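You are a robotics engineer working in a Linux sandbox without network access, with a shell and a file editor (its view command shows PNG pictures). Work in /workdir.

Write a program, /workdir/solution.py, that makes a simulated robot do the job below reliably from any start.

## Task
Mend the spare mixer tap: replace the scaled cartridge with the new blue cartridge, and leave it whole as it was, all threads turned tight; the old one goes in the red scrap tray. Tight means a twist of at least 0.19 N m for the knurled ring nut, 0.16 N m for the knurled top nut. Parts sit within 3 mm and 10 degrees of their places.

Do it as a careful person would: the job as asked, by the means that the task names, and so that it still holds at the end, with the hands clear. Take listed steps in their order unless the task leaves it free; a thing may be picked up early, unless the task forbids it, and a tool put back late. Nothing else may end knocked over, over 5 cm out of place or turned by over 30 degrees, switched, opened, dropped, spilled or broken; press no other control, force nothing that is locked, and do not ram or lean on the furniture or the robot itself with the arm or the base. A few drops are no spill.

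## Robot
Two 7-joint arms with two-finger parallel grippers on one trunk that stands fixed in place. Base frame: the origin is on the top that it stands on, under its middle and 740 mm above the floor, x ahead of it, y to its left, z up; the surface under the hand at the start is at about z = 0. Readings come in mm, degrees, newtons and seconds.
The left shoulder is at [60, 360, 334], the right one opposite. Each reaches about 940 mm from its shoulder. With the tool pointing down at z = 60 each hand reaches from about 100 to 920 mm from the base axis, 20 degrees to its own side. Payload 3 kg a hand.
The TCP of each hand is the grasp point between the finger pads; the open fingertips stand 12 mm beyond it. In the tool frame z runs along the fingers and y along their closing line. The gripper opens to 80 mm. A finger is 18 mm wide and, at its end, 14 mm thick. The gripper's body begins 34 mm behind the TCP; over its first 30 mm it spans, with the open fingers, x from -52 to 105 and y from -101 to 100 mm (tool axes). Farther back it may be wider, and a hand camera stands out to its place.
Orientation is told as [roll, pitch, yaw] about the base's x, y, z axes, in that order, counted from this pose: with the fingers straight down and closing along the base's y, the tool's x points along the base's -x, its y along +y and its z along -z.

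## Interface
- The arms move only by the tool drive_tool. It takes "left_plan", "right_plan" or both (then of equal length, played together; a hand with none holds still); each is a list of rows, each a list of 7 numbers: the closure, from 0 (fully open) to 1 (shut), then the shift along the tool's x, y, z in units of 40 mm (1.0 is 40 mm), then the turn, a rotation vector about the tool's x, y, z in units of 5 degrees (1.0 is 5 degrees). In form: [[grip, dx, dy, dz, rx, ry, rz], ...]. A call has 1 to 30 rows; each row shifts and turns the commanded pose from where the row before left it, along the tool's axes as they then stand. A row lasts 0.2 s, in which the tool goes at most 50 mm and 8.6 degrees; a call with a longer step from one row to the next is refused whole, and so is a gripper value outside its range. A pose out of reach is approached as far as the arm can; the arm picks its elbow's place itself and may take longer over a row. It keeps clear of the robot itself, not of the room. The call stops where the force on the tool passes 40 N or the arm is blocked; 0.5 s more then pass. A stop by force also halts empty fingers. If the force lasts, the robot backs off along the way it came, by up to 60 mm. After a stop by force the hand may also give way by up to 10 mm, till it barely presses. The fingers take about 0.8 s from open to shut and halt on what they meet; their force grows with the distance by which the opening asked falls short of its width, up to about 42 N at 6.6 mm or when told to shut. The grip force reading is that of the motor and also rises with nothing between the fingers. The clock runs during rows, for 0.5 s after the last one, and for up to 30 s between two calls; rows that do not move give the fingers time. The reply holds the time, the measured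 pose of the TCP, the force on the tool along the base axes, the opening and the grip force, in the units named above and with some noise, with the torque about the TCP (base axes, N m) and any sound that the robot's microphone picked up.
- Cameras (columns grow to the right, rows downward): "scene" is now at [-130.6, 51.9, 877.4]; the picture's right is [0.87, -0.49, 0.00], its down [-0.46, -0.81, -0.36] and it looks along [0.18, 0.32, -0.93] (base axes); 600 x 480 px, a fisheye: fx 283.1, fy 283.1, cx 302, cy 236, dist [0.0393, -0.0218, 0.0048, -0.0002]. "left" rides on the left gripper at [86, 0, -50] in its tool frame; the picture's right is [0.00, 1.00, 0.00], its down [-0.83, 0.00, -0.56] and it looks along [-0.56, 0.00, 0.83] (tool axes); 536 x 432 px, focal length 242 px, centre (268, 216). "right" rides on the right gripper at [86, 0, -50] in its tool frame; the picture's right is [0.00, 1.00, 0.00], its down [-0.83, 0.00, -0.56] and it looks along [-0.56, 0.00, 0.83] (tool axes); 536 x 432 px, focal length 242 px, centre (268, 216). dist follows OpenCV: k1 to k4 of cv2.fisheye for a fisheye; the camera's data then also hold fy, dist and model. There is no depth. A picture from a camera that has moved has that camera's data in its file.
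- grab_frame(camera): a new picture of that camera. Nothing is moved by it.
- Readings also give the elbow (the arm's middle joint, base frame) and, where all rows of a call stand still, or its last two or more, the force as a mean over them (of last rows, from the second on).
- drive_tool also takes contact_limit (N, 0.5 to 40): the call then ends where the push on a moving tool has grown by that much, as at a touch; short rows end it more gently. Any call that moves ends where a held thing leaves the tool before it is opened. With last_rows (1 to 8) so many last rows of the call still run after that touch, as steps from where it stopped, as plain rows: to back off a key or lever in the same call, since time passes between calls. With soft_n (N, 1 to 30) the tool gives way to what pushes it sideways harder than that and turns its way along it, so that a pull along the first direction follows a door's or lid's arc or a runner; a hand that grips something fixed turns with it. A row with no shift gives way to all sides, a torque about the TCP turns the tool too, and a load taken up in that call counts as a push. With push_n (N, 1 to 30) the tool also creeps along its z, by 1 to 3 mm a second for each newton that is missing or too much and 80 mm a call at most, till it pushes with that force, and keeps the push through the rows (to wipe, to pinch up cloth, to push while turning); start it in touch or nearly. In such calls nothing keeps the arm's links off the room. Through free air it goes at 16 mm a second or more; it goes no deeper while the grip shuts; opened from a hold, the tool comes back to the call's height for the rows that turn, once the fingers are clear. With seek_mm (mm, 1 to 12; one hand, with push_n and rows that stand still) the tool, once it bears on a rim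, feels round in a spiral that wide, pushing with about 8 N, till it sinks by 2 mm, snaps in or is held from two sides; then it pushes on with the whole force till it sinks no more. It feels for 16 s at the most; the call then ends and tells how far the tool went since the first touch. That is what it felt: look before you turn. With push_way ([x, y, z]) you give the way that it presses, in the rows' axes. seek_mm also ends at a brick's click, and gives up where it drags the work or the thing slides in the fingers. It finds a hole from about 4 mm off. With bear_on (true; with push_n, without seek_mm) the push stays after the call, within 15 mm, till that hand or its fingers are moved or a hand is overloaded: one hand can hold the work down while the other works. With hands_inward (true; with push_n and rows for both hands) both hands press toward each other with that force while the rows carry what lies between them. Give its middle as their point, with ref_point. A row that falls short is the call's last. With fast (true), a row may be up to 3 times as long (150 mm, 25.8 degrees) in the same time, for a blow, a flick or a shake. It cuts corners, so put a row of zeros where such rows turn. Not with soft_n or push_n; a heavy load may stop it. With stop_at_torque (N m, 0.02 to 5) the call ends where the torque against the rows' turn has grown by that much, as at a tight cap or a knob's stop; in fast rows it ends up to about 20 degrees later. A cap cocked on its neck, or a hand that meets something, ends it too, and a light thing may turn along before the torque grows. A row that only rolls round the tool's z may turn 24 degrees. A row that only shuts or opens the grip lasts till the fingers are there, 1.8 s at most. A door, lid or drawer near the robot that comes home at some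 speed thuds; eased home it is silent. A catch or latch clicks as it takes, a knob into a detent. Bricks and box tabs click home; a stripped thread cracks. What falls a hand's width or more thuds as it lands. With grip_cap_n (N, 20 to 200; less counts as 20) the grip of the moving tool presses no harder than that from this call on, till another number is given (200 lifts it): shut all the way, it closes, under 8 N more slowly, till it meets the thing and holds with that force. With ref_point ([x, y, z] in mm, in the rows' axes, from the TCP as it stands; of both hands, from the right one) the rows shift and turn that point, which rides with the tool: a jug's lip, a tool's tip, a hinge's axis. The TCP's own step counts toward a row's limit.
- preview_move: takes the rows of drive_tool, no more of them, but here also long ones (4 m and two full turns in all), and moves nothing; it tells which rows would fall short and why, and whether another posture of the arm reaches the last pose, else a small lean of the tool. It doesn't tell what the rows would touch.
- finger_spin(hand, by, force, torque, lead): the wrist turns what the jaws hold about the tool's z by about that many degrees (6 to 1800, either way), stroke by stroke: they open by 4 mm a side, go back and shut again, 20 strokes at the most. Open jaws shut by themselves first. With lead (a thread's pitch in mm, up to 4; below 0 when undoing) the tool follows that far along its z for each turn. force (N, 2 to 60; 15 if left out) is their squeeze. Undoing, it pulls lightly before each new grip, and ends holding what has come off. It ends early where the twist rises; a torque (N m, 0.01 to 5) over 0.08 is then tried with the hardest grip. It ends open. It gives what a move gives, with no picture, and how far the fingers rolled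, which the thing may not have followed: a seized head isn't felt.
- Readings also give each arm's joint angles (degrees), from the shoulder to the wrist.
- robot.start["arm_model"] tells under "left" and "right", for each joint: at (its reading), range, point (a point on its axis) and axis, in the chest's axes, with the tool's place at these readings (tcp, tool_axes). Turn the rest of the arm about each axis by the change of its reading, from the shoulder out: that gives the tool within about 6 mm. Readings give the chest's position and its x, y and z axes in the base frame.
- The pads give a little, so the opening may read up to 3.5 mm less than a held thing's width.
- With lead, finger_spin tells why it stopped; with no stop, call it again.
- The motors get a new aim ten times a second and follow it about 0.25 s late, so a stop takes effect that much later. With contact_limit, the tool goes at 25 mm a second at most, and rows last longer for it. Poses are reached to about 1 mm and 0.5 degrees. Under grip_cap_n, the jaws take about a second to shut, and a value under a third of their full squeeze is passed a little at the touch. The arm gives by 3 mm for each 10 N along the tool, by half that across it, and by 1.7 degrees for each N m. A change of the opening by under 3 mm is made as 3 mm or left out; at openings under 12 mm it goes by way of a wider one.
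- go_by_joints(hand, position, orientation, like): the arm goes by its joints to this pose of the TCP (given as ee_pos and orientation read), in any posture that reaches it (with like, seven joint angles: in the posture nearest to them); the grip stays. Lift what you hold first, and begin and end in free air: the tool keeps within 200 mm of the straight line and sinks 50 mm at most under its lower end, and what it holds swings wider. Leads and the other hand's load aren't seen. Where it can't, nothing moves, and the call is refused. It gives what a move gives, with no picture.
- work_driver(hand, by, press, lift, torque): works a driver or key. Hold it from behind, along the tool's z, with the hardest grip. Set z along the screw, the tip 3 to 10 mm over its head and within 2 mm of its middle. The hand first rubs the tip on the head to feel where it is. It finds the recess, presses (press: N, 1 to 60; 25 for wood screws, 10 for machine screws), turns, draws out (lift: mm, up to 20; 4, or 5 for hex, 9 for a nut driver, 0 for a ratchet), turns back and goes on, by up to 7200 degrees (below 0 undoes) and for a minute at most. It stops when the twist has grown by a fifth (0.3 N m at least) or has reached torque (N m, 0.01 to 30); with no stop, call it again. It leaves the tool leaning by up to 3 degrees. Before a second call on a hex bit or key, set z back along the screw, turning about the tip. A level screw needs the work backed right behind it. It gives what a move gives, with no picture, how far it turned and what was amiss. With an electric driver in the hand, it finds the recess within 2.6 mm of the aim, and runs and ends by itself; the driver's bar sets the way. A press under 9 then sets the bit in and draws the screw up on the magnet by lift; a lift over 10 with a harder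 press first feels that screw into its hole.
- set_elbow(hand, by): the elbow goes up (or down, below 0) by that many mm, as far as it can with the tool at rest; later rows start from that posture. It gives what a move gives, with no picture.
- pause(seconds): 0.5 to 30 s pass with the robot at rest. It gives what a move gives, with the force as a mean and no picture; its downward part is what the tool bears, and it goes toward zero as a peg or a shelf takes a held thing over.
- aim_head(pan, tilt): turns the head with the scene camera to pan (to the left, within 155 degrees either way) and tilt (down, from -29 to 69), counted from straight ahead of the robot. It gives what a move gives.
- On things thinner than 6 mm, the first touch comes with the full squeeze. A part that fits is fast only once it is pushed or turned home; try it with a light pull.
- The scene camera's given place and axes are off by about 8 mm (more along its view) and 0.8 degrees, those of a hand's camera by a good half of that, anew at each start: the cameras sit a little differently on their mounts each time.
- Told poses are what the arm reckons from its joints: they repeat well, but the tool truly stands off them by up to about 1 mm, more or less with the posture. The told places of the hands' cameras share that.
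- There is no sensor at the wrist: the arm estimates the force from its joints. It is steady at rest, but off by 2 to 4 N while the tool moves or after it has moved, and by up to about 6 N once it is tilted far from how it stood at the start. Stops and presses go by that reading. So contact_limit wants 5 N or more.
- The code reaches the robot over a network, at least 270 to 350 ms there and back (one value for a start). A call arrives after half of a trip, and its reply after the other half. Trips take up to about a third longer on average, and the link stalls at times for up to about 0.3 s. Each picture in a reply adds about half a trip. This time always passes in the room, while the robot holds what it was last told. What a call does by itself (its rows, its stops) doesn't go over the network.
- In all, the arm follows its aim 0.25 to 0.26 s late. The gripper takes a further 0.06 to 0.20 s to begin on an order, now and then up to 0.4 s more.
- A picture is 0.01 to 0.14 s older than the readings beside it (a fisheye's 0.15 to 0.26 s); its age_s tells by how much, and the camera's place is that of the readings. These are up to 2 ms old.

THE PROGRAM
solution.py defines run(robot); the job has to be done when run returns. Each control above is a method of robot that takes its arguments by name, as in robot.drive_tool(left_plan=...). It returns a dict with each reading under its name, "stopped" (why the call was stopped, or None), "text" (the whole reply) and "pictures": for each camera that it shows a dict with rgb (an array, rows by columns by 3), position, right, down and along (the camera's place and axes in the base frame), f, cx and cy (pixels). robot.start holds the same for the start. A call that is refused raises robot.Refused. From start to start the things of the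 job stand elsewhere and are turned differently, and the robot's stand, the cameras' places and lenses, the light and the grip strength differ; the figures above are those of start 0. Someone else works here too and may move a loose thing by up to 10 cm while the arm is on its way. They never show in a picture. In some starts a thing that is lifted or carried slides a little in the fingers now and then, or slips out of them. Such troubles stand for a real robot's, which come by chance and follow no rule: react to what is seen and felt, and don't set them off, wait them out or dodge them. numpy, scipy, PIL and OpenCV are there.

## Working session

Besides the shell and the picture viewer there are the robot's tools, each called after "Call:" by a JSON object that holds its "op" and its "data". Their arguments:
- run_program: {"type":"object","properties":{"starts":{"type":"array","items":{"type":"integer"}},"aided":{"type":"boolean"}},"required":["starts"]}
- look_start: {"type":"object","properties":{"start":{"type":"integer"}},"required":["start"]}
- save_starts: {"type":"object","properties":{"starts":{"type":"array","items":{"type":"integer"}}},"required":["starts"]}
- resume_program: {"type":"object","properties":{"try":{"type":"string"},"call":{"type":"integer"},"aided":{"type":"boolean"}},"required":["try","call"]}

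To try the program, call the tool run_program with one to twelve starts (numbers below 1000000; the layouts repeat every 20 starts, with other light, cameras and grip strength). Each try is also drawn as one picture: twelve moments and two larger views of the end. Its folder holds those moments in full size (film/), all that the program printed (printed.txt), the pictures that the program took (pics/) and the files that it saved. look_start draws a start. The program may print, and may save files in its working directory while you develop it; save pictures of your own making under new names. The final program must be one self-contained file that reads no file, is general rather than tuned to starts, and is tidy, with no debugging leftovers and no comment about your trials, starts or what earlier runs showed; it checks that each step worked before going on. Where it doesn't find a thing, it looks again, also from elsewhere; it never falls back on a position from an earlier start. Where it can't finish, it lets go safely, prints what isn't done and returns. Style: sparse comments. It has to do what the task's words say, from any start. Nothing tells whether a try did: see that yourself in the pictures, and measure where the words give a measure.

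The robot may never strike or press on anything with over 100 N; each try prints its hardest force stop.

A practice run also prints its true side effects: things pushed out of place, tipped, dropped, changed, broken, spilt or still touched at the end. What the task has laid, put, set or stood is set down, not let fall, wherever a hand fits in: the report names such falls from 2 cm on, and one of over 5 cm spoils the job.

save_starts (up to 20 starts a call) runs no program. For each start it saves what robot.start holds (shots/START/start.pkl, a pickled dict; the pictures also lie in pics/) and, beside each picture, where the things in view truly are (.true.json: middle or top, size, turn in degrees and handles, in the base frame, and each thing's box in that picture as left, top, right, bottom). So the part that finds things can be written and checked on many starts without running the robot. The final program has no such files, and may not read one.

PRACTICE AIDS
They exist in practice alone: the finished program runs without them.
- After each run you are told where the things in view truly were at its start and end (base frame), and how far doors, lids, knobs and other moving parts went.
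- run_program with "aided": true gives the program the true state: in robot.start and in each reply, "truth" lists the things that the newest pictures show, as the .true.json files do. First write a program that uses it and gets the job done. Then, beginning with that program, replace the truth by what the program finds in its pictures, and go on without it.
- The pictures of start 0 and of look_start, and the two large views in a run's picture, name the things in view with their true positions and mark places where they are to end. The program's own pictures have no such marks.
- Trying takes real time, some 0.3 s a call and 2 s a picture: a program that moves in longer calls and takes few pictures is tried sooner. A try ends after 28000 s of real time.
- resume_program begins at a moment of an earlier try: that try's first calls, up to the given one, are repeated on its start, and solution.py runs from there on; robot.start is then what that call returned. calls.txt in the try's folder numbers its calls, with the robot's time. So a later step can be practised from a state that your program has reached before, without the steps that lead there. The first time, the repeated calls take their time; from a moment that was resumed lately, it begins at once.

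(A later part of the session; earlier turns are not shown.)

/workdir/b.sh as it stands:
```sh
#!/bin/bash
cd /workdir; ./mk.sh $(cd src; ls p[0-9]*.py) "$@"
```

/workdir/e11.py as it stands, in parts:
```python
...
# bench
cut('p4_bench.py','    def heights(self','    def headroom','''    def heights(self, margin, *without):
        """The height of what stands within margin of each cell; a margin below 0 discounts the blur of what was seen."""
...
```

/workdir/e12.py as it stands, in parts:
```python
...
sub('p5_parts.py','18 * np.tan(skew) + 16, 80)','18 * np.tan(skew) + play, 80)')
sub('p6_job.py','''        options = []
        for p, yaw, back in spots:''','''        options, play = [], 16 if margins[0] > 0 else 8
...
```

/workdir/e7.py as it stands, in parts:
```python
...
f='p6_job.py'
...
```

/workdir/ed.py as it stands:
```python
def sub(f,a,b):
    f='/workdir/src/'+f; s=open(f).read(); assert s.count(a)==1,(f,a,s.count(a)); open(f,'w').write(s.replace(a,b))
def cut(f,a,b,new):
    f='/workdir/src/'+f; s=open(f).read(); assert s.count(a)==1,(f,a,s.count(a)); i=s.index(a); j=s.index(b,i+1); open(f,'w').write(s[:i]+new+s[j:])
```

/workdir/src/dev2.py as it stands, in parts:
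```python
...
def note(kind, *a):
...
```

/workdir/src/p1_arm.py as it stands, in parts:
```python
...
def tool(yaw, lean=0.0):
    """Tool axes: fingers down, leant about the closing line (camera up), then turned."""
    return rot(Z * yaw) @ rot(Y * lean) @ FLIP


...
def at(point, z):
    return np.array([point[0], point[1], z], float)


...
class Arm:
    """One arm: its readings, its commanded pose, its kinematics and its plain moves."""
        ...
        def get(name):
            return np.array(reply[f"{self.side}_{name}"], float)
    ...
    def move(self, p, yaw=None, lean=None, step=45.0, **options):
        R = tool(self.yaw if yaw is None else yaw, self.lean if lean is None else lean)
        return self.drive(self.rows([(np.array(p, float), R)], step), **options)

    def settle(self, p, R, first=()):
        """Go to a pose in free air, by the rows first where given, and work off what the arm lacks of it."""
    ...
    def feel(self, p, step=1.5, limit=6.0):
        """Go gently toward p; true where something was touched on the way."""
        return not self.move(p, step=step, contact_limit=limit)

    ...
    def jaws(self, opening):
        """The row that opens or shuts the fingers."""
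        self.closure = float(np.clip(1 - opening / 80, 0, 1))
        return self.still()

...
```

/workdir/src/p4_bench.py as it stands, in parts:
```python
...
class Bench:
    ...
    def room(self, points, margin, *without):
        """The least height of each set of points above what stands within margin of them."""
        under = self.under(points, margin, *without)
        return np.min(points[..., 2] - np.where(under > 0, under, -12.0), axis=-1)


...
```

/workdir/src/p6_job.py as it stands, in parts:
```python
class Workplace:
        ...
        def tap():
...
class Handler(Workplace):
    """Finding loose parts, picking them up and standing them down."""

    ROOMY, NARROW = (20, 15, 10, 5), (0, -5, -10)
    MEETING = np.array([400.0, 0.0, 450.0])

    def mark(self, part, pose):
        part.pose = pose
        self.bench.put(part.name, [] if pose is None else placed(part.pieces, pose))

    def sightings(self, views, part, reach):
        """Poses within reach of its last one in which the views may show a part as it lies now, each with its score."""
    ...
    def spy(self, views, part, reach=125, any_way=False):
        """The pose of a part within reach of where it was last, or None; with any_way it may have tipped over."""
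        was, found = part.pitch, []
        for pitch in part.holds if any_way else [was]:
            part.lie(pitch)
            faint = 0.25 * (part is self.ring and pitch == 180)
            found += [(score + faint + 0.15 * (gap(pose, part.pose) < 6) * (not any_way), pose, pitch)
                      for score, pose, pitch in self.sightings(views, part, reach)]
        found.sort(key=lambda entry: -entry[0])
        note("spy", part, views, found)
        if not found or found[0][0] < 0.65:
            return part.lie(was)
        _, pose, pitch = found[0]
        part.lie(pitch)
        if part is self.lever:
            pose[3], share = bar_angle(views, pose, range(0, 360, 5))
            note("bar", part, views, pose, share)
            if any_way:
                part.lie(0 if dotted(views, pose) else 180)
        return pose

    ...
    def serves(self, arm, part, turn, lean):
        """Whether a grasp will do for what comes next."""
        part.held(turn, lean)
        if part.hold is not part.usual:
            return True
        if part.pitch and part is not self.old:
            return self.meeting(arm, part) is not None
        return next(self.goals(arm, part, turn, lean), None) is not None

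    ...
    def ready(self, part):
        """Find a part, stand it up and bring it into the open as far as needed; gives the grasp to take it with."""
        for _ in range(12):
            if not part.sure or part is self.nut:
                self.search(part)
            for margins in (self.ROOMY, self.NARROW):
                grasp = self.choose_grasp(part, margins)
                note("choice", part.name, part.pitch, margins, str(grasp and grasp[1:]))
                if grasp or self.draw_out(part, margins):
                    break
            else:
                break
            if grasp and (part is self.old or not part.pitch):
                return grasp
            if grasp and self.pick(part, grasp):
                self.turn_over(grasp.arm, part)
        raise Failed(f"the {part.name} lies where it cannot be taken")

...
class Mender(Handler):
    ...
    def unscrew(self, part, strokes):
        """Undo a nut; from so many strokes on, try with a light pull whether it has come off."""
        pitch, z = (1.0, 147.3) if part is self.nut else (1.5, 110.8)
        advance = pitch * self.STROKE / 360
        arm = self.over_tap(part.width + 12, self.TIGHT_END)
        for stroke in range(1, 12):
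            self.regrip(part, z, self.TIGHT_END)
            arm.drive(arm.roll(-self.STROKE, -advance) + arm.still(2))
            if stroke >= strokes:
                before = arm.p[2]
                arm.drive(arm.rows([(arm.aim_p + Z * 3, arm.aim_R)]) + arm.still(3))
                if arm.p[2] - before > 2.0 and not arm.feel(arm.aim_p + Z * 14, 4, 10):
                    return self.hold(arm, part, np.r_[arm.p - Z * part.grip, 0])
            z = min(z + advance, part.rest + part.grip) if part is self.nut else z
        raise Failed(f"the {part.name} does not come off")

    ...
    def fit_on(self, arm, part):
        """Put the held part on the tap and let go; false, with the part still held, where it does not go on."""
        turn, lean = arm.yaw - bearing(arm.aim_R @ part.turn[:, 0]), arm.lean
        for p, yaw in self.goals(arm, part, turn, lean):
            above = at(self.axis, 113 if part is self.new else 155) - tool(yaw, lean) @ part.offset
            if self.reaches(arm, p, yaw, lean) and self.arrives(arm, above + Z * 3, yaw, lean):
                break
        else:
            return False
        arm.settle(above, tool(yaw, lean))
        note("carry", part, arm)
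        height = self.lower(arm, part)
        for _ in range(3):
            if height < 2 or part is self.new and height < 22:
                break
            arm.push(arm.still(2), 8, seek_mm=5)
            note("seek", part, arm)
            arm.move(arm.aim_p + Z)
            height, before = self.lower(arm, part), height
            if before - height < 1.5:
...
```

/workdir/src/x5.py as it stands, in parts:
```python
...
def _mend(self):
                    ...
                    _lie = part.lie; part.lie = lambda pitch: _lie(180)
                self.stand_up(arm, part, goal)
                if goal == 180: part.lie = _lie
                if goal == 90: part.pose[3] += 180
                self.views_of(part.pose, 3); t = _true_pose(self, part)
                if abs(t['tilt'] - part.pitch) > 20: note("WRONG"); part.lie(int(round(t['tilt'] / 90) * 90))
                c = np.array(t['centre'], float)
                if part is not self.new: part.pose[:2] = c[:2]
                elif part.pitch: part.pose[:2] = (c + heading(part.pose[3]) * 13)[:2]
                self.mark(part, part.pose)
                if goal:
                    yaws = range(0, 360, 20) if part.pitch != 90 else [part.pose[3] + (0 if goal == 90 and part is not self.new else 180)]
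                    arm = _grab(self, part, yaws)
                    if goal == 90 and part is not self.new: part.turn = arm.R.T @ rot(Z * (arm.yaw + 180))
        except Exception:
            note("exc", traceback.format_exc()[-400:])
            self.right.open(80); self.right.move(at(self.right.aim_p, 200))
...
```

```bash
cd /workdir && grep -E "^(3[2-9][0-9]|4[0-2][0-9]) " runs/043_start151/notes.txt | sed -E 's/np\.(float|int)64//g; s/ +/ /g' | cut -c1-170; python lg.py 043_start151 352 385 | sed -E 's/job\/_try[^ ]* [^ ]*\/scrap//' | cut -c1-190
```

```text
326 dropped old cartridge r at[291.2 146.5 157.4] lean0 w0.0 inhand[ -34.3 -221.2 140.9] tilt90 
338 spy old cartridge v1 0.67p90e[-354.6 -27.8] 0.63p90e[-321.1 -34.7] 0.51p90e[-190.1 169.5] moved224 tilt90
350 spy old cartridge v2 0.65p90 0.65p90 0.43p90 notruth
350 choice old cartridge 90 [20 15 10 5] None
352 draw_out old cartridge ((17.3, 34.6, -8), (20, 15, 10, 5), ((-1.3575443500218558), 15, 0, 16), (array([180. , 150. , 17.3]), (135)))
359 spy old cartridge v1 0.72p90 0.67p90 0.67p90 notruth
370 spy old cartridge v2 0.65p90e[-295.7 15.8] 0.43p90e[-441.1 65. ] 0.39p90e[-258.9 130. ] moved358 tilt90
383 spy old cartridge v2 0.65p90 0.51p90 0.21p90 notruth
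389 spy old cartridge v3 0.75p90e[-175.8 -6.2] 0.69p90e[-223.5 -78.3] 0.48p90e[-292.3 9.9] moved358 tilt90
401 spy old cartridge v2 0.60p90 0.37p0 0.29p90 notruth
407 spy old cartridge v6 0.44p90e[-519.3 -195.3] 0.41p90e[-133.6 -74.3] 0.26p0e[-266.5 26.3] moved358 tilt90
413 spy old cartridge v7 0.41p90e[-133.5 -74.3] 0.33p90e[-202.2 175.9] 0.26p0e[-254.4 161.7] moved358 tilt90
419 spy old cartridge v8 0.43p90e[-133.5 -74.3] 0.39p90e[-149.8 -50.5] 0.35p90e[-202.9 175.7] moved358 tilt90
425 spy old cartridge v9 0.32p90e[-202.2 175.2] 0.27p0e[-254.3 161.8] 0.24p0e[-266.6 26.1] moved358 tilt90
425 FAIL old cartridge the old cartridge was not found [147.96 115.96 0. 302.97] (array([504.1, 76.2, 17. ]), 37.0, 90)
427 choice ring nut 0 [20 15 10 5] ((345), 0.5, 0, 16)
352 504s r cartridge/draw_out:old cartridge/pick:old cartridge/open/_slip [109.4  57.8 150. ] y168 w51.0 F[-1  0  0] T-0.25 
353 prev e/draw_out:old cartridge/pick:old cartridge/arrives/course/can ok
354 510s r draw_out:old cartridge/pick:old cartridge/arrives/follow/_slip [121.5  73.2  99. ] y6 w51.0 F[ 0 -1  1] T-0.08 
355 512s r draw_out:old cartridge/pick:old cartridge/arrives/follow/_slip [122.6  73.9  99.1] y-2 w51.0 F[-2  0  1] T-0.03 
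356 513s r draw_out:old cartridge/pick:old cartridge/arrives/follow/_slip [121.5  73.9  76.9] y-2 w51.0 F[-1  0  1] T0.08 
357 514s r cartridge/draw_out:old cartridge/pick:old cartridge/look/_slip [121.5  73.7  77.1] y-2 w51.0 F[-1  0  1] T0.08 
358 LOOK y:old cartridge/draw_out:old cartridge/pick:old cartridge/look new[164 231  36]y19t0 lev[407  65   8]y-121t0 ring[170  80   8]y-57t0 dome[ 95 166  14]y157t180 nut[397 184   8]y-136t
359 518s r e/ready:old cartridge/search:old cartridge/views_of/open/_slip [121.5  73.7  77.1] y-2 w79.9 F[-1  0  1] T0.07 
360 prev old cartridge/search:old cartridge/views_of/reaches/course/can ok
361 prev old cartridge/search:old cartridge/views_of/arrives/course/can ok
362 524s r d cartridge/search:old cartridge/views_of/arrives/follow/_slip [164.2 201.2 150.6] y79 w79.9 F[0 1 0] T-0.08 
363 525s r e/ready:old cartridge/search:old cartridge/views_of/look/_slip [164.2 201.3 150.6] y79 w79.9 F[0 1 0] T-0.08 
364 LOOK rtridge/ready:old cartridge/search:old cartridge/views_of/look new[164 231  36]y19t0 lev[407  65   8]y-121t0 ring[170  80   8]y-57t0 dome[ 95 166  14]y157t180 nut[397 184   8]y-136t
365 prev old cartridge/search:old cartridge/views_of/reaches/course/can ok
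366 prev old cartridge/search:old cartridge/views_of/arrives/course/can ok
367 531s r d cartridge/search:old cartridge/views_of/arrives/follow/_slip [234.3 115.8 150.5] y-1 w79.9 F[-1  2  0] T0.01 
368 532s r e/ready:old cartridge/search:old cartridge/views_of/look/_slip [234.4 115.9 150.7] y-1 w79.9 F[-1  2  0] T0.00 
369 LOOK rtridge/ready:old cartridge/search:old cartridge/views_of/look new[164 231  36]y19t0 lev[407  65   8]y-121t0 ring[170  80   8]y-57t0 dome[ 95 166  14]y157t180 nut[397 184   8]y-136t
370 535s r e/ready:old cartridge/search:old cartridge/views_of/open/_slip [234.4 115.9 150.7] y-1 w79.9 F[-1  2  0] T0.00 
371 prev old cartridge/search:old cartridge/views_of/reaches/course/can ok
372 prev old cartridge/search:old cartridge/views_of/arrives/course/can ok
373 538s r d cartridge/search:old cartridge/views_of/arrives/follow/_slip [235.4 174.5 149.8] y72 w79.9 F[-1  0  0] T-0.19 
374 539s r /search:old cartridge/views_of/arrives/straighten/take_posture [235.2 174.2 149.6] y72 w79.9 F[-1 -1 -2] T-0.17 
375 540s r d cartridge/search:old cartridge/views_of/arrives/follow/_slip [235.5 173.5 150.3] y72 w79.9 F[-1 -1 -1] T-0.12 
376 541s r e/ready:old cartridge/search:old cartridge/views_of/look/_slip [235.6 173.5 150.3] y72 w79.9 F[-1 -1 -1] T-0.12 
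377 LOOK rtridge/ready:old cartridge/search:old cartridge/views_of/look new[164 231  36]y19t0 lev[407  65   8]y-121t0 ring[170  80   8]y-57t0 dome[ 95 166  14]y157t180 nut[397 184   8]y-136t
378 prev old cartridge/search:old cartridge/views_of/reaches/course/can ok
379 prev old cartridge/search:old cartridge/views_of/arrives/course/can ok
380 546s r d cartridge/search:old cartridge/views_of/arrives/follow/_slip [126.8 118.  149.6] y162 w79.9 F[1 2 0] T-0.03 
381 546s r e/ready:old cartridge/search:old cartridge/views_of/look/_slip [127.  118.1 149.5] y162 w79.9 F[1 2 0] T-0.03 
382 LOOK rtridge/ready:old cartridge/search:old cartridge/views_of/look new[164 231  36]y19t0 lev[407  65   8]y-121t0 ring[170  80   8]y-57t0 dome[ 95 166  14]y157t180 nut[397 184   8]y-136t
383 549s r e/ready:old cartridge/search:old cartridge/views_of/open/_slip [127.  118.1 149.5] y162 w79.9 F[1 2 0] T-0.02 
384 prev old cartridge/search:old cartridge/views_of/reaches/course/can ok
```

```bash
cd /workdir && grep -hE "spy (old|new) cartridge.*tilt(7|8|9)" runs/043_start15{2,4,7}/notes.txt runs/039*/notes.txt runs/037*/notes.txt | sed -E 's/ +/ /g; s/cartridge //' | awk '{print $3,$4,$5,$6,$7,$8}' | cut -c1-70 | awk 'NR%2==1' | head -50; grep -E "^(30[5-9]|31[0-9]|32[0-4]) " runs/043_start15{4,7}/notes.txt | cut -c14-200
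```

```text
old v1 1.29p90e[-0.1 20.4] 0.67p90e[ -1.9
old v1 1.23p90e[-4.4 20.8] 0.58p90e[ -3.
old v2 1.22p90e[ -9.2 -18.9] 0.41p90e[
old v2 0.43p90e[ 4.5 -38.8] 0.39p90e[34.5
old v2 1.03p90e[-14.5 -10.7] 0.47p0e[-16. -10.]
old v1 1.16p90e[-22.7 -2.1] 0.72p90e[-8.6 -1.9]
old v1 0.60p90e[-124.5 -73.9] 0.37p90e[105.4 79.3]
old v1 1.16p90e[-22.3 -1.9] 0.56p90e[ 34.
old v2 1.26p90e[-17.9 -1.8] 0.47p90e[-92.5 19.1]
old v2 1.21p90e[-18. -1.7] 0.42p90e[-22.4 -38.4]
old v1 0.64p90e[-4.4 -1.1] 0.61p90e[-18.2 -2.6]
old v2 1.25p90e[-18.3 -0.9] 0.42p90e[-94.3 8.4]
old v2 1.25p90e[-18.1 -0.9] 0.44p90e[ 98.2
old v1 0.65p90e[-19.2 -3.6] 0.64p90e[-4.9 -1.5]
old v2 1.20p90e[-18.2 -1.5] 0.43p90e[-90.7 8.4]
old v2 1.26p90e[-18.5 -1.7] 0.46p90e[ 97.8
old v1 0.64p90e[-18.6 -3.4] 0.39p90e[-5. -1.]
old v2 1.25p90e[-18.2 -1.4] 0.48p90e[-94.1 9.
old v1 1.09p90e[ -2.1 -21.5] 0.70p90e[-232.9
new v1 1.18p90e[15.8 -5.1] 0.60p0e[ 7.2
new v1 1.29p90e[21. -6.5] moved17 tilt90
old v2 1.05p90e[-9.2 18.3] 0.59p0e[-10.3 17.8]
new v1 0.75p90e[10.8 7.6] 0.55p90e[-39.6 -33.8]
new v1 0.97p90e[12.7 9.2] 0.53p90e[22.2 18.6]
new v1 0.99p90e[12.3 8.7] 0.55p90e[-35.1 13.6]
new v1 0.86p90e[9.2 7.9] 0.62p90e[ 1.1
old v2 0.67p0e[-21.2 -4.1] 0.54p90e[-0.3 -7.5]
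old v1 0.46p0e[ 10.8 -10.4] 0.45p0e[-20.8
old v1 0.49p0e[ 10.6 -10.8] 0.47p0e[-21.4
old v1 0.48p0e[ 10.5 -10.5] 0.47p0e[-21.6
old v1 0.48p0e[ 10.6 -10.4] 0.47p0e[-21.5
old v1 0.47p0e[-20.7 -11.3] 0.45p0e[ 11.
old v1 0.47p0e[-20.6 -11. ] 0.46p0e[
old v1 0.50p0e[-20.5 -11.2] 0.48p0e[ 10.7
old v1 0.49p0e[ 10.8 -10.2] 0.48p0e[-21.2
old v2 0.85p90e[10.2 -4.1] 0.56p0e[-16.8 5.3]
new v2 0.94p90e[12.6 -8.9] 0.29p0e[ 14.8
new v2 0.95p90e[12. -7.1] 0.42p0e[-14.9 8.6]
new v2 0.97p90e[ 8.9 -11.2] 0.57p0e[-15.2
new v2 0.98p90e[ 10. -10.4] 0.51p0e[-13.6
new v2 0.95p90e[-0.3 14.6] 0.52p90e[ 3.4
t154/notes.txt:306 dropped old cartridge r at[286.4 243.5 146. ] lean0 w0.0 inhand[ 45.  -99.5 123.2] tilt77 
t154/notes.txt:312 spy old cartridge v1 1.09p90e[ -2.1 -21.5] 0.70p90e[-232.9    8.3] 0.48p0e[-69.8 197.6] moved109 tilt77
t154/notes.txt:324 spy old cartridge v2 0.97p90e[ -1.6 -15. ] 0.62p90e[-1.3  2.3] 0.53p0e[ -0.5 -25.5] moved22 tilt77
t154/notes.txt:324 choice old cartridge 90 [20 15 10  5] None
t154/notes.txt:324 choice old cartridge 90 [  0  -5 -10] None
t154/notes.txt:324 FAIL old cartridge the old cartridge lies where it cannot be taken [357.2  146.54   0.    87.85] (array([358.84, 161.51,  23.  ]), 174.0, 77)
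t157/notes.txt:305 dropped old cartridge r at[290.5 201.9 150.5] lean-0 w0.0 inhand[  46.  -123.4  132.9] tilt90 
t157/notes.txt:311 spy old cartridge v1 1.09p90e[-7.3 12.7] 0.84p90e[-140.2  -84. ] 0.49p0e[ -1.  -57.1] moved131 tilt90
t157/notes.txt:323 spy old cartridge v2 1.05p90e[-9.2 18.3] 0.59p0e[-10.3  17.8] 0.57p0e[ 12.  -12.1] moved15 tilt90
t157/notes.txt:323 choice old cartridge 90 [20 15 10  5] None
t157/notes.txt:323 choice old cartridge 90 [  0  -5 -10] None
t157/notes.txt:323 FAIL old cartridge the old cartridge lies where it cannot be taken [372.5  125.94   0.   297.96] (array([381.7 , 107.68,  17.  ]), -152.0, 90)
t157/notes.txt:324 choice ring nut 180 [20 15 10  5] None
t157/notes.txt:324 choice ring nut 180 [  0  -5 -10] None
t157/notes.txt:324 FAIL ring nut the ring nut lies where it cannot be taken [418.73 115.4    0.     0.  ] (array([417., 118.,  20.]), 121.0, 40)
```

```bash
cd /workdir && cat > e13.py <<'EOF'
from ed import *
sub('p4_bench.py','np.where(under > 0, under, -12.0), axis=-1)','np.where(under > 0, under, -12.0), axis=-1, initial=np.inf)')
sub('p6_job.py','''        pitch, z = (1.0, 147.3) if part is self.nut else (1.5, 110.8)
''','''        pitch, z = (1.0, 147.3 + max(part.raised, 0)) if part is self.nut else (1.5, 110.8)
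''')
sub('p6_job.py','''        if part.pitch and part is not self.old:
            return self.meeting''','''        if part.pitch:
            return self.meeting''')
sub('p6_job.py','            if grasp and (part is self.old or not part.pitch):','            if grasp and not part.pitch:')
sub('p6_job.py','''            faint = 0.25 * (part is self.ring and pitch == 180)
            found += [(score + faint + 0.15''','''            bias = 0.25 * (part is self.ring and pitch == 180) - 0.2 * (any_way and pitch == 90)
            found += [(score + bias + 0.15''')
sub('p6_job.py','''            above = at(self.axis, 113 if part is self.new else 155) - tool(yaw, lean) @ part.offset
''','''            above = at(self.axis, 155) - tool(yaw, lean) @ part.offset
''')
sub('p6_job.py','''        arm.settle(above, tool(yaw, lean))
        note("carry", part, arm)
''','''        start = above - Z * 42 * (part is self.new)
        if arm.feel(start + Z * 2, 5, 9):
            arm.move(above + Z * 3)
            return False
        arm.settle(start, tool(yaw, lean))
        note("carry", part, arm)
''')
EOF
python e13.py && grep -n "raised" src/p6_job.py
```

```text
414:        arm.load, part.hang, part.raised, part.shunned = part, arm.p[2] - pose[2], 0.0, []
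687:        part.raised = arm.p[2] - home
688:        note("standing", part.name, part.raised)
690:        return part.raised
719:        pitch, z = (1.0, 147.3 + max(part.raised, 0)) if part is self.nut else (1.5, 110.8)
738:        angle, share = bar_angle(views, at(self.axis, self.lever.seat + self.lever.raised - 2), angles)
746:        self.mark(part, np.r_[at(self.axis, part.seat + part.raised), facing])
752:        self.go(self.use(arm), at(self.axis, 175 + part.raised), yaw, lean)
```

```bash
cd /workdir && python - <<'EOF'
from ed import *
sub('p6_job.py','if arm.feel(start + Z * 2, 5, 9):','if arm.feel(start, 5, 9):')
EOF
cat > src/x12.py <<'EOF'


STATE = {'n': 0, 'armed': None, 'rng': None}
_drive, _hold = Arm.drive, Handler.hold
def _hold2(self, arm, part, pose):
    _hold(self, arm, part, pose)
    if STATE['rng'] is None: STATE['rng'] = np.random.default_rng(int(abs(self.tap[0] * 1e6)))
    stack = [f.name for f in traceback.extract_stack()]
    p = 0.9 if part in (self.old, self.nut) and not STATE.get(part.name) else 0.35 if 'install' in stack else 0.0
    STATE['armed'] = part if STATE['n'] < 4 and 'ready' not in stack and STATE['rng'].random() < p else None
Handler.hold = _hold2
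def _slip(self, rows, **o):
    part = self.load
    if part and part is STATE['armed'] and 'follow' in [f.name for f in traceback.extract_stack()] and len(rows) > 1:
        STATE['armed'] = None; STATE['n'] += 1; STATE[part.name] = 1
        k = int(STATE['rng'].integers(1, min(len(rows), 4) + 1))
        rows = [list(r) for r in rows[:k]] + [[self.closure, 0, 0, 0, 0, 0, 0]]
        rows[-1][0] = 1 - (part.width + 10) / 80
        self.load = None
        _drive(self, rows, **o)
        self.load = part
        return _drive(self, self.jaws(0))
    return _drive(self, rows, **o)
Arm.drive = _slip
EOF
./b.sh dev1.py dev2.py x12.py; cat src/dev1.py | head -40
```

```text
2013 ../solution.py


import pickle, sys, traceback
np.set_printoptions(suppress=True, precision=2, linewidth=200)
NAMES = ('blue cartridge', 'lever', 'dome', 'top nut', 'ring nut', 'scaled', 'red scrap tray', 'old cartridge')
class Rec:
    def __init__(s, robot):
        s.r, s.start, s.Refused, s.log = robot, robot.start, robot.Refused, []
    def __getattr__(s, name):
        fn = getattr(s.r, name)
        def call(**kw):
            f, st = sys._getframe(1), []
            while f and f.f_code.co_name != 'run':
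                n = f.f_code.co_name
                if 'part' in f.f_locals and hasattr(f.f_locals['part'], 'name'): n += ':' + f.f_locals['part'].name
                st.append(n); f = f.f_back
            e = dict(call=name, kw=kw, stack=st[::-1]); s.log.append(e)
            r = fn(**kw)
            e['reply'] = {k: v for k, v in r.items() if k != 'pictures'}
            if name == 'grab_frame':
                p = dict(r['pictures'][kw['camera']]); p['rgb'] = cv2.imencode('.png', np.asarray(p['rgb']))[1]; e['pic'] = p
                e['mount'] = JOB[0].arms[kw['camera'] == 'right'].mount.copy()
            return r
        return call
JOB = []
_init, _run = Mender.__init__, run
def _new(self, robot):
    JOB.append(self); _init(self, robot)
Mender.__init__ = _new
def run(robot):
    rec = Rec(robot)
    try:
        _run(rec)
    except Exception:
        print(traceback.format_exc()[-900:])
    j = JOB[0]
    pickle.dump(dict(log=rec.log, start={k: v for k, v in robot.start.items() if k != 'pictures'},
                     state={k: getattr(j, k, None) for k in ('tap', 'axis', 'tray')}, heights=j.bench.heights(1), seen=j.bench.seen, tall=j.bench.tall, things=j.bench.things), open('log.pkl', 'wb'))
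```

Call:
{"op": "run_program", "data": {"starts": [160,161,162,163,164,165,166,168], "aided": true}}

```text
start 160: the program ran to its end; ended at 443 s after 267 calls; force stops 0; side effects: mend worn was dropped, not set down; picture: runs/044_start160/film.png
truly, at the start (base frame, mm): blue cartridge middle [309.0, 180.0, 36.0], turned 177.0 degrees; loose chrome lever middle [232.0, 35.0, 125.0], turned -90.0 degrees; chrome dome middle [232.0, -5.0, 103.0], turned -90.0 degrees; knurled top nut middle [232.0, -5.0, 141.0], turned -90.0 degrees; mend scrap top [88.0, 142.0, 4.0], turned 17.0 degrees; vent tube middle [412.0, -143.0, 51.0], turned 90.0 degrees; vent tube middle [412.0, -205.0, 51.0], turned 90.0 degrees; vent tube middle [412.0, -267.0, 51.0], turned 90.0 degrees; tap leaflet middle [520.0, 120.0, 133.0], turned -94.0 degrees; vent stand middle [412.0, -205.0, 23.0], turned -90.0 degrees; green baby bottle middle [307.0, -150.0, 55.0], turned -70.0 degrees; baby bottle leaflet middle [581.0, -455.0, 133.0], turned -90.0 degrees; yellow baby bottle middle [307.0, -233.0, 55.0], turned -50.0 degrees
truly, at the end (base frame, mm): blue cartridge middle [309.0, 180.0, 36.0], turned 177.0 degrees; loose chrome lever middle [229.0, 170.0, 8.0], turned 166.0 degrees; knurled ring nut middle [260.0, 259.0, 8.0], turned 170.0 degrees; chrome dome middle [340.0, 120.0, 14.0], turned -92.0 degrees; knurled top nut middle [340.0, 220.0, 8.0], turned -152.0 degrees; scaled cartridge middle [90.0, 62.0, 17.0], turned 99.0 degrees; mend scrap top [88.0, 143.0, 4.0], turned 17.0 degrees; red scrap tray middle [88.0, 143.0, 13.0], turned 17.0 degrees; yellow hood middle [197.0, -143.0, 23.0], turned 90.0 degrees; green baby bottle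 middle [307.0, -150.0, 55.0], turned -70.0 degrees; pink collar middle [197.0, -221.0, 10.0], turned 90.0 degrees; tap leaflet middle [520.0, 120.0, 133.0], turned -94.0 degrees; yellow baby bottle middle [307.0, -233.0, 55.0], turned -50.0 degrees; vent tube middle [412.0, -205.0, 51.0], turned 90.0 degrees; vent stand middle [412.0, -205.0, 23.0], turned -90.0 degrees; teat middle [197.0, -299.0, 19.0], turned 90.0 degrees
Stopped: the old cartridge lies where it cannot be taken. Not done: putting the old cartridge in the tray; standing dropped parts up; fitting the new cartridge; fitting the ring nut; fitting the dome; fitting the lever; fitting the top nut; setting the lever straight; checking the tray

start 161: the program ran to its end; ended at 1364 s after 837 calls; force stops 0; side effects: none; picture: runs/044_start161/film.png
truly, at the start (base frame, mm): blue cartridge middle [155.0, 164.0, 36.0], turned 70.0 degrees; loose chrome lever middle [282.0, 85.0, 125.0], turned -90.0 degrees; chrome dome middle [282.0, 45.0, 103.0], turned -90.0 degrees; knurled top nut middle [282.0, 45.0, 141.0], turned -90.0 degrees; mend scrap top [282.0, 285.0, 4.0], turned -90.0 degrees; vent tube middle [462.0, -93.0, 51.0], turned 90.0 degrees; vent tube middle [462.0, -155.0, 51.0], turned 90.0 degrees; tap leaflet middle [529.0, 230.0, 133.0], turned -97.0 degrees; vent tube middle [462.0, -217.0, 51.0], turned 90.0 degrees; green baby bottle middle [357.0, -100.0, 55.0], turned -70.0 degrees; vent stand middle [462.0, -155.0, 23.0], turned -90.0 degrees; yellow baby bottle middle [357.0, -183.0, 55.0], turned -50.0 degrees; pan support middle [347.0, 600.0, 22.0], turned -70.0 degrees; red scrap tray middle [282.0, 285.0, 13.0], turned -90.0 degrees;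 yellow hood middle [247.0, -93.0, 23.0], turned 90.0 degrees
truly, at the end (base frame, mm): blue cartridge middle [281.0, 45.0, 107.0], turned -91.0 degrees; loose chrome lever middle [282.0, 84.0, 125.0], turned -90.0 degrees; knurled ring nut middle [282.0, 45.0, 100.0], turned -116.0 degrees; chrome dome middle [282.0, 45.0, 103.0], turned -90.0 degrees; knurled top nut middle [282.0, 45.0, 141.0], turned -65.0 degrees; scaled cartridge middle [279.0, 295.0, 40.0], turned -155.0 degrees; mend scrap top [280.0, 294.0, 4.0], turned -90.0 degrees; tap leaflet middle [529.0, 230.0, 133.0], turned -97.0 degrees; red scrap tray middle [280.0, 294.0, 13.0], turned -90.0 degrees; pan support middle [347.0, 600.0, 22.0], turned -70.0 degrees; vent tube middle [462.0, -93.0, 51.0], turned 90.0 degrees; green baby bottle middle [357.0, -100.0, 55.0], turned -70.0 degrees; yellow hood middle [247.0, -93.0, 23.0], turned 90.0 degrees
The tap is mended.

start 162: the program ran to its end; ended at 1417 s after 936 calls; force stops 0; side effects: feed pink collar was pushed out of place; picture: runs/044_start162/film.png
truly, at the start (base frame, mm): loose chrome lever middle [282.0, 385.0, 125.0], turned -90.0 degrees; chrome dome middle [282.0, 345.0, 103.0], turned -90.0 degrees; knurled top nut middle [282.0, 345.0, 141.0], turned -90.0 degrees; mend scrap top [282.0, 585.0, 4.0], turned -90.0 degrees; vent tube middle [462.0, 83.0, 51.0], turned 90.0 degrees; vent tube middle [462.0, 145.0, 51.0], turned 90.0 degrees; vent tube middle [462.0, 207.0, 51.0], turned 90.0 degrees; baby bottle leaflet middle [631.0, -105.0, 133.0], turned -90.0 degrees; vent stand middle [462.0, 145.0, 23.0], turned -90.0 degrees; yellow baby bottle middle [357.0, 117.0, 55.0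], turned -50.0 degrees; tap leaflet middle [628.0, 493.0, 133.0], turned -90.0 degrees; green baby bottle middle [357.0, 200.0, 55.0], turned -70.0 degrees; red scrap tray middle [282.0, 585.0, 13.0], turned -90.0 degrees; bottle holder middle [357.0, -105.0, 16.0], turned -90.0 degrees; teat middle [247.0, 51.0, 19.0], turned 90.0 degrees; green hood middle [247.0, -27.0, 23.0], turned 90.0 degrees
truly, at the end (base frame, mm): blue cartridge middle [280.0, 345.0, 107.0], turned -90.0 degrees; loose chrome lever middle [197.0, 159.0, 15.0], turned -6.0 degrees; knurled ring nut middle [282.0, 345.0, 100.0], turned -116.0 degrees; chrome dome middle [282.0, 345.0, 103.0], turned -90.0 degrees; knurled top nut middle [179.0, 251.0, 8.0], turned 143.0 degrees; scaled cartridge middle [279.0, 586.0, 40.0], turned 21.0 degrees; mend scrap top [282.0, 585.0, 4.0], turned -90.0 degrees; green hood middle [247.0, -27.0, 23.0], turned 90.0 degrees; pink collar middle [193.0, 34.0, 10.0], turned 176.0 degrees; teat middle [247.0, 46.0, 19.0], turned 102.0 degrees; teat middle [247.0, -105.0, 19.0], turned 90.0 degrees; yellow baby bottle middle [357.0, 117.0, 55.0], turned -50.0 degrees; bottle holder middle [357.0, -105.0, 16.0], turned -90.0 degrees; green baby bottle middle [357.0, 200.0, 55.0], turned -70.0 degrees; vent tube middle [462.0, 83.0, 51.0], turned 90.0 degrees; yellow hood middle [256.0, 242.0, 23.0], turned 72.0 degrees
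Stopped: the lever lies where it cannot be taken. Not done: fitting the lever; fitting the top nut; setting the lever straight; checking the tray

start 163: the program ran to its end; ended at 440 s after 269 calls; force stops 0; side effects: none; picture: runs/044_start163/film.png
truly, at the start (base frame, mm): blue cartridge middle [389.0, -26.0, 36.0], turned -111.0 degrees; loose chrome lever middle [282.0, 85.0, 125.0], turned -90.0 degrees; chrome dome middle [282.0, 45.0, 103.0], turned -90.0 degrees; knurled top nut middle [282.0, 45.0, 141.0], turned -90.0 degrees; mend scrap top [282.0, 285.0, 4.0], turned -90.0 degrees; vent tube middle [462.0, -93.0, 51.0], turned 90.0 degrees; vent tube middle [462.0, -155.0, 51.0], turned 90.0 degrees; vent tube middle [462.0, -217.0, 51.0], turned 90.0 degrees; tap leaflet middle [559.0, 237.0, 133.0], turned -83.0 degrees; vent stand middle [462.0, -155.0, 23.0], turned -90.0 degrees; green baby bottle middle [357.0, -100.0, 55.0], turned -70.0 degrees; yellow baby bottle middle [357.0, -183.0, 55.0], turned -50.0 degrees; red scrap tray middle [282.0, 285.0, 13.0], turned -90.0 degrees; pan support middle [347.0, 600.0, 22.0], turned -70.0 degrees; yellow hood middle [247.0, -93.0, 23.0], turned 90.0 degrees
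truly, at the end (base frame, mm): blue cartridge middle [389.0, -26.0, 36.0], turned -111.0 degrees; loose chrome lever middle [189.0, 140.0, 8.0], turned -165.0 degrees; knurled ring nut middle [371.0, 210.0, 8.0], turned -99.0 degrees; chrome dome middle [369.0, 109.0, 14.0], turned 121.0 degrees; knurled top nut middle [150.0, 60.0, 8.0], turned -84.0 degrees; scaled cartridge middle [281.0, 45.0, 107.0], turned -94.0 degrees; mend scrap top [282.0, 285.0, 4.0], turned -90.0 degrees; yellow hood middle [247.0, -93.0, 23.0], turned 90.0 degrees; green baby bottle middle [357.0, -100.0, 55.0], turned -70.0 degrees; vent tube middle [462.0, -93.0, 51.0], turned 90.0 degrees; yellow baby bottle middle [357.0, -183.0, 55.0], turned -50.0 degrees; pink collar middle [247.0, -171.0, 10.0], turned 90.0 degrees; red scrap tray middle [282.0, 285.0, 13.0], turned -90.0 degrees; vent stand middle [462.0, -155.0, 23.0], turned -90.0 degrees; tap leaflet middle [559.0, 237.0, 133.0], turned -83.0 degrees; teat middle [247.0, -249.0, 19.0], turned 90.0 degrees
Stopped: the old cartridge was missed. Not done: putting the old cartridge in the tray; standing dropped parts up; fitting the new cartridge; fitting the ring nut; fitting the dome; fitting the lever; fitting the top nut; setting the lever straight; checking the tray

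start 164: the program ran to its end; ended at 1120 s after 751 calls; force stops 0; side effects: mend worn was dropped, not set down; picture: runs/044_start164/film.png
truly, at the start (base frame, mm): blue cartridge middle [370.0, 187.0, 36.0], turned 107.0 degrees; loose chrome lever middle [282.0, 135.0, 125.0], turned -90.0 degrees; chrome dome middle [282.0, 95.0, 103.0], turned -90.0 degrees; knurled top nut middle [282.0, 95.0, 141.0], turned -90.0 degrees; mend scrap top [198.0, 279.0, 4.0], turned 81.0 degrees; vent tube middle [462.0, -43.0, 51.0], turned 90.0 degrees; vent tube middle [462.0, -105.0, 51.0], turned 90.0 degrees; tap leaflet middle [616.0, 197.0, 133.0], turned -88.0 degrees; pan support middle [347.0, 650.0, 22.0], turned -70.0 degrees; vent tube middle [462.0, -167.0, 51.0], turned 90.0 degrees; green baby bottle middle [357.0, -50.0, 55.0], turned -70.0 degrees; vent stand middle [462.0, -105.0, 23.0], turned -90.0 degrees; yellow baby bottle middle [357.0, -133.0, 55.0], turned -50.0 degrees
truly, at the end (base frame, mm): loose chrome lever middle [130.0, 71.0, 8.0], turned -15.0 degrees; knurled ring nut middle [159.0, 140.0, 8.0], turned 49.0 degrees; scaled cartridge middle [120.0, 201.0, 17.0], turned -15.0 degrees; red scrap tray middle [199.0, 287.0, 13.0], turned 76.0 degrees; yellow hood middle [247.0, -43.0, 23.0], turned 90.0 degrees; pink collar middle [247.0, -121.0, 10.0], turned 90.0 degrees
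Stopped: the old cartridge lies where it cannot be taken. Not done: putting the old cartridge in the tray; standing dropped parts up; fitting the new cartridge; fitting the ring nut; fitting the dome; fitting the lever; fitting the top nut; setting the lever straight; checking the tray

start 165: the program ran to its end; ended at 1082 s after 684 calls; force stops 0; side effects: none; picture: runs/044_start165/film.png
truly, at the start (base frame, mm): blue cartridge middle [366.0, 163.0, 36.0], turned 161.0 degrees; loose chrome lever middle [282.0, 85.0, 125.0], turned -90.0 degrees; chrome dome middle [282.0, 45.0, 103.0], turned -90.0 degrees; knurled top nut middle [282.0, 45.0, 141.0], turned -90.0 degrees; mend scrap top [217.0, 238.0, 4.0], turned -173.0 degrees; vent tube middle [462.0, -93.0, 51.0], turned 90.0 degrees; vent tube middle [462.0, -155.0, 51.0], turned 90.0 degrees; vent tube middle [462.0, -217.0, 51.0], turned 90.0 degrees; green baby bottle middle [357.0, -100.0, 55.0], turned -70.0 degrees; vent stand middle [462.0, -155.0, 23.0], turned -90.0 degrees; yellow baby bottle middle [357.0, -183.0, 55.0], turned -50.0 degrees; pan support middle [347.0, 600.0, 22.0], turned -70.0 degrees; tap leaflet middle [612.0, 176.0, 133.0], turned -86.0 degrees; yellow hood middle [247.0, -93.0, 23.0], turned 90.0 degrees; pink collar middle [247.0, -171.0, 10.0], turned 90.0 degrees
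truly, at the end (base frame, mm): loose chrome lever middle [282.0, 84.0, 125.0], turned -91.0 degrees; chrome dome middle [282.0, 45.0, 103.0], turned -90.0 degrees; knurled top nut middle [282.0, 45.0, 141.0], turned -28.0 degrees; scaled cartridge middle [215.0, 237.0, 40.0], turned -51.0 degrees; mend scrap top [217.0, 238.0, 4.0], turned -173.0 degrees; red scrap tray middle [217.0, 238.0, 13.0], turned -173.0 degrees; tap leaflet middle [612.0, 176.0, 133.0], turned -86.0 degrees; pan support middle [347.0, 600.0, 22.0], turned -70.0 degrees; coffee pot ring middle [172.0, 610.0, 6.0], turned 90.0 degrees; yellow hood middle [247.0, -93.0, 23.0], turned 90.0 degrees; green baby bottle middle [357.0, -100.0, 55.0], turned -70.0 degrees; vent tube middle [462.0, -93.0, 51.0], turned 90.0 degrees
The tap is mended.

start 166: the program ran to its end; ended at 1461 s after 933 calls; force stops 1, the hardest at 40 N; side effects: none; picture: runs/044_start166/film.png
truly, at the start (base frame, mm): blue cartridge middle [180.0, 105.0, 36.0], turned -81.0 degrees; loose chrome lever middle [282.0, 85.0, 125.0], turned -90.0 degrees; chrome dome middle [282.0, 45.0, 103.0], turned -90.0 degrees; knurled top nut middle [282.0, 45.0, 141.0], turned -90.0 degrees; mend scrap top [282.0, 285.0, 4.0], turned -90.0 degrees; vent tube middle [462.0, -93.0, 51.0], turned 90.0 degrees; vent tube middle [462.0, -155.0, 51.0], turned 90.0 degrees; tap leaflet middle [613.0, 240.0, 133.0], turned -93.0 degrees; vent tube middle [462.0, -217.0, 51.0], turned 90.0 degrees; green baby bottle middle [357.0, -100.0, 55.0], turned -70.0 degrees; vent stand middle [462.0, -155.0, 23.0], turned -90.0 degrees; yellow baby bottle middle [357.0, -183.0, 55.0], turned -50.0 degrees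; red scrap tray middle [282.0, 285.0, 13.0], turned -90.0 degrees; yellow hood middle [247.0, -93.0, 23.0], turned 90.0 degrees
truly, at the end (base frame, mm): blue cartridge middle [281.0, 45.0, 107.0], turned -92.0 degrees; loose chrome lever middle [283.0, 84.0, 125.0], turned -91.0 degrees; knurled ring nut middle [282.0, 45.0, 100.0], turned 116.0 degrees; chrome dome middle [282.0, 45.0, 103.0], turned -100.0 degrees; knurled top nut middle [282.0, 45.0, 141.0], turned -106.0 degrees; scaled cartridge middle [280.0, 282.0, 40.0], turned -109.0 degrees; mend scrap top [282.0, 285.0, 4.0], turned -90.0 degrees; red scrap tray middle [282.0, 285.0, 13.0], turned -90.0 degrees; tap leaflet middle [613.0, 240.0, 133.0], turned -93.0 degrees; pan support middle [347.0, 600.0, 22.0], turned -70.0 degrees; vent tube middle [462.0, -93.0, 51.0], turned 90.0 degrees; green baby bottle middle [357.0, -100.0, 55.0], turned -70.0 degrees; yellow hood middle [247.0, -93.0, 23.0], turned 90.0 degrees
The tap is mended.

start 168: the program ran to its end; ended at 1515 s after 1003 calls; force stops 0; side effects: none; picture: runs/044_start168/film.png
truly, at the start (base frame, mm): blue cartridge middle [103.0, 178.0, 36.0], turned -69.0 degrees; loose chrome lever middle [232.0, 85.0, 125.0], turned -90.0 degrees; chrome dome middle [232.0, 45.0, 103.0], turned -90.0 degrees; knurled top nut middle [232.0, 45.0, 141.0], turned -90.0 degrees; mend scrap top [232.0, 285.0, 4.0], turned -90.0 degrees; tap leaflet middle [472.0, 177.0, 133.0], turned -103.0 degrees; vent tube middle [412.0, -93.0, 51.0], turned 90.0 degrees; vent tube middle [412.0, -155.0, 51.0], turned 90.0 degrees; pan support middle [297.0, 600.0, 22.0], turned -70.0 degrees; vent tube middle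 [412.0, -217.0, 51.0], turned 90.0 degrees; vent stand middle [412.0, -155.0, 23.0], turned -90.0 degrees; green baby bottle middle [307.0, -100.0, 55.0], turned -70.0 degrees
truly, at the end (base frame, mm): loose chrome lever middle [231.0, 85.0, 123.0], turned -89.0 degrees; knurled ring nut middle [232.0, 45.0, 100.0], turned -116.0 degrees; chrome dome middle [232.0, 45.0, 103.0], turned -90.0 degrees; knurled top nut middle [294.0, 84.0, 12.0], turned 2.0 degrees; scaled cartridge middle [232.0, 289.0, 40.0], turned -56.0 degrees; mend scrap top [232.0, 291.0, 4.0], turned -88.0 degrees; tap leaflet middle [472.0, 177.0, 133.0], turned -103.0 degrees; vent tube middle [412.0, -93.0, 51.0], turned 90.0 degrees; green baby bottle middle [307.0, -100.0, 55.0], turned -70.0 degrees; vent tube middle [412.0, -155.0, 51.0], turned 90.0 degrees; yellow hood middle [197.0, -93.0, 23.0], turned 90.0 degrees; red scrap tray middle [232.0, 291.0, 13.0], turned -88.0 degrees; vent stand middle [412.0, -155.0, 23.0], turned -90.0 degrees; yellow baby bottle middle [307.0, -183.0, 55.0], turned -50.0 degrees; vent tube middle [412.0, -217.0, 51.0], turned 90.0 degrees; pink collar middle [197.0, -171.0, 10.0], turned 90.0 degrees
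Stopped: the top nut lies where it cannot be taken. Not done: fitting the top nut; setting the lever straight; checking the tray
```

```bash
cd /workdir; for d in runs/044*; do echo == $d; grep -E "^[0-9]+ (dropped|plan|handover|go|draw_out|standing (old|new))" $d/notes.txt | sed -E 's/np\.(float|int)64//g; s/ +/ /g; s/\[ ?[-0-9. ]{38,}\]//g; s/([0-9])\.[0-9]{4,}/\1/g; s/\(20, 15, 10, 5\)/R/; s/\(0, -5, -10\)/N/' | cut -c1-130; done
```

```text
== runs/044_start160
221 dropped old cartridge r at[215.1 21.8 166.9] lean-0 w0.0 inhand[ -5. 132.4 150.1] tilt90 
== runs/044_start161
119 dropped top nut r at[281.8 44.5 178.1] lean0 w0.0 inhand[-0.5 0.3 33.1] tilt0 
242 dropped old cartridge r at[289.9 202.3 150.4] lean-0 w0.0 inhand[ 5.5 -40.7 133.5] tilt90 
267 draw_out old cartridge ((35.5, 46, 6.5), N, ((409), 15, 0, 8), (array([ 40. , 140. , 35.5]), (30)))
384 plan old cartridge 90 right -0.0 0.3 30 [ 31.16 -49.6 0. 155. 68.4 41.11 62.03] 
402 handover 24.7 36.4 [-4.3 1.9 1.3] [-0.6 -0.2 0.6]
525 dropped new cartridge r at[154.3 162.7 94. ] lean0 w0.0 inhand[-1.5 1.2 58. ] tilt0 
583 standing new cartridge -0.2
== runs/044_start162
125 dropped top nut r at[281.5 345. 262.9] lean0 w0.0 inhand[ -0. -0.5 117.9] tilt0 
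259 dropped old cartridge l at[295.5 373.1 166.5] lean30 w0.0 
374 dropped new cartridge l at[160. 576.8 133.4] lean30 w0.0 inhand[-52.8 -11.9 82. ] tilt0 
424 dropped new cartridge l at[172. 582.4 133.9] lean30 w0.0 inhand[-49.2 0.3 84.7] tilt0 
485 standing new cartridge -0.3
609 dropped lever r at[161.5 179.7 200.6] lean0 w0.0 inhand[117.9 -19.6 191.8] tilt178 stopped in row 9 (right hand): the held thi
631 draw_out lever ((14, 20, 45), N, ((276), 15, 0, 8), (array([140. , 150. , 15.68]), (30)))
652 draw_out lever ((14, 20, 70), N, ((78), 0, 0, 8), (array([160., 150., 14.]), (15)))
671 draw_out lever ((14, 20, 45), N, ((86), 0, 0, 8), (array([150., 160., 14.]), (15)))
735 draw_out lever ((14, 20, 45), N, ((502), 0, 0, 8), (array([140., 150., 14.]), (30)))
754 draw_out lever ((14, 20, 45), N, ((510), 0, 0, 8), (array([140., 150., 14.]), (30)))
781 draw_out lever ((14, 20, 45), N, ((508), 0, 0, 8), (array([140., 150., 14.]), (30)))
805 draw_out lever ((14, 20, 45), N, ((510), 0, 0, 8), (array([140., 150., 14.]), (30)))
830 draw_out lever ((14, 20, 45), N, ((491), 0, 0, 8), (array([140., 150., 14.]), (30)))
857 draw_out lever ((14, 20, 45), R, ((168), 0, 0, 16), (array([150., 160., 14.]), (15)))
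876 draw_out lever ((14, 20, 45), N, ((23), 15, 0, 8), (array([140. , 150. , 15.68]), (30)))
895 draw_out lever ((14, 20, 45), N, ((491), 0, 0, 8), (array([140., 150., 14.]), (30)))
== runs/044_start163
121 dropped top nut r at[282.4 45.3 177.7] lean-0 w0.0 inhand[ 0.3 0.4 32.7] tilt0 
249 dropped old cartridge r at[291.2 162.1 155.7] lean0 w4.2 inhand[-6.1 0.6 40.7] tilt5 
253 standing old cartridge 9.2
== runs/044_start164
119 dropped top nut r at[281.9 95.6 177.4] lean0 w0.0 inhand[ 0.3 0.6 32.4] tilt0 
245 dropped old cartridge r at[264.3 164. 160.3] lean0 w0.0 inhand[-36.9 144.9 142.7] tilt90 
293 draw_out old cartridge ((35.5, 46, 6.5), R, ((523), -30, 0, 16), (array([320. , 320. , 35.5]), (180)))
322 draw_out old cartridge ((35.5, 46, 6.5), R, ((523), -30, 0, 16), (array([330. , 300. , 35.5]), (195)))
364 draw_out old cartridge ((35.5, 46, 6.5), R, ((523), -30, 0, 16), (array([330. , 300. , 35.5]), (195)))
397 draw_out old cartridge ((35.5, 46, 6.5), R, ((524), -30, 0, 16), (array([330. , 300. , 35.5]), (195)))
463 draw_out old cartridge ((35.5, 46, 6.5), R, ((524), -30, 0, 16), (array([330. , 300. , 35.5]), (195)))
508 draw_out old cartridge ((35.5, 46, 6.5), R, ((523), -30, 0, 16), (array([330. , 300. , 35.5]), (195)))
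548 draw_out old cartridge ((35.5, 46, 6.5), R, ((523), -30, 0, 16), (array([330. , 300. , 35.5]), (195)))
592 draw_out old cartridge ((35.5, 46, 6.5), R, ((523), -30, 0, 16), (array([330. , 300. , 35.5]), (195)))
632 draw_out old cartridge ((35.5, 46, 6.5), R, ((523), -30, 0, 16), (array([330. , 300. , 35.5]), (195)))
674 draw_out old cartridge ((35.5, 46, 6.5), R, ((523), -30, 0, 16), (array([330. , 300. , 35.5]), (195)))
714 draw_out old cartridge ((35.5, 46, 6.5), R, ((523), -30, 0, 16), (array([330. , 300. , 35.5]), (195)))
743 draw_out old cartridge ((35.5, 46, 6.5), R, ((523), -30, 0, 16), (array([330. , 300. , 35.5]), (195)))
== runs/044_start165
118 dropped top nut r at[282.3 44. 177.2] lean-0 w0.0 inhand[-0.9 0.5 32.2] tilt0 
292 dropped new cartridge r at[366. 160.7 133.5] lean0 w0.0 inhand[-1. 0.9 97.5] tilt0 
336 dropped new cartridge r at[367.1 160.7 70.8] lean-0 w11.6 inhand[-0.2 -0.1 28.8] tilt1 stopped in row 5 (right hand): the held
397 standing new cartridge 0.2
417 dropped ring nut r at[150.7 140.7 100.3] lean-1 w0.0 inhand[ 0.1 0.2 92.3] tilt0 
== runs/044_start166
119 dropped top nut r at[222.4 123.4 159.3] lean0 w0.0 inhand[-15.7 6.4 151.3] tilt0 
261 dropped old cartridge r at[286. 83.4 166. ] lean-0 w0.0 inhand[-57.6 -97.1 149.1] tilt90 
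287 draw_out old cartridge ((35.5, 46, 6.5), R, ((500), 0, 0, 16), (array([150. , 160. , 35.5]), (165)))
343 plan old cartridge 90 right -0.0 0.1 30  
359 handover 24.6 36.3 [-5.3 0.9 -1.4] [1.2 0.1 1.8]
479 dropped new cartridge r at[180.7 106. 104.2] lean0 w0.0 inhand[-5.3 10.8 68.3] tilt0 
534 dropped new cartridge r at[182.1 118.1 133.6] lean0 w0.0 inhand[ 12.7 -14.2 97.6] tilt0 
602 standing new cartridge 6.8
633 standing new cartridge 6.9
661 standing new cartridge 0.0
== runs/044_start168
113 dropped top nut r at[245.7 89.1 177.5] lean0 w0.0 inhand[ 6.7 -48.7 165.3] tilt90 
250 dropped old cartridge r at[237.7 201.3 151.7] lean-0 w0.0 inhand[ 28.5 -27.1 133.5] tilt90 
271 draw_out old cartridge ((17.3, 34.6, 0), N, ((428), 30, 0, 8), (array([300. , 390. , 17.3]), (300)))
342 draw_out old cartridge ((35.5, 46, 6.5), N, ((210), 15, 0, 8), (array([290. , 380. , 35.5]), (195)))
361 draw_out old cartridge ((35.5, 46, 6.5), R, ((351), 0, 0, 16), (array([300. , 370. , 35.5]), (90)))
387 draw_out old cartridge ((35.5, 46, 6.5), N, ((380), 0, 0, 8), (array([300. , 370. , 35.5]), (90)))
407 draw_out old cartridge ((35.5, 46, 6.5), N, ((344), 0, 0, 8), (array([300. , 370. , 35.5]), (90)))
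431 draw_out old cartridge ((35.5, 46, 6.5), R, ((349), 0, 0, 16), (array([300. , 370. , 35.5]), (90)))
476 go False 
479 go False 
485 go False 
489 go False 
507 plan old cartridge 90 left 30.0 -180.17 0  
519 handover 24.6 36.7 [ 1.1 -0.7 2.1] [ 1.1 -1.3 1.6]
722 standing new cartridge 6.5
754 standing new cartridge 6.6
780 standing new cartridge -0.1
896 dropped lever r at[ 60.2 150.5 55.4] lean0 w0.0 inhand[-0.1 0. 47.4] tilt0 
```

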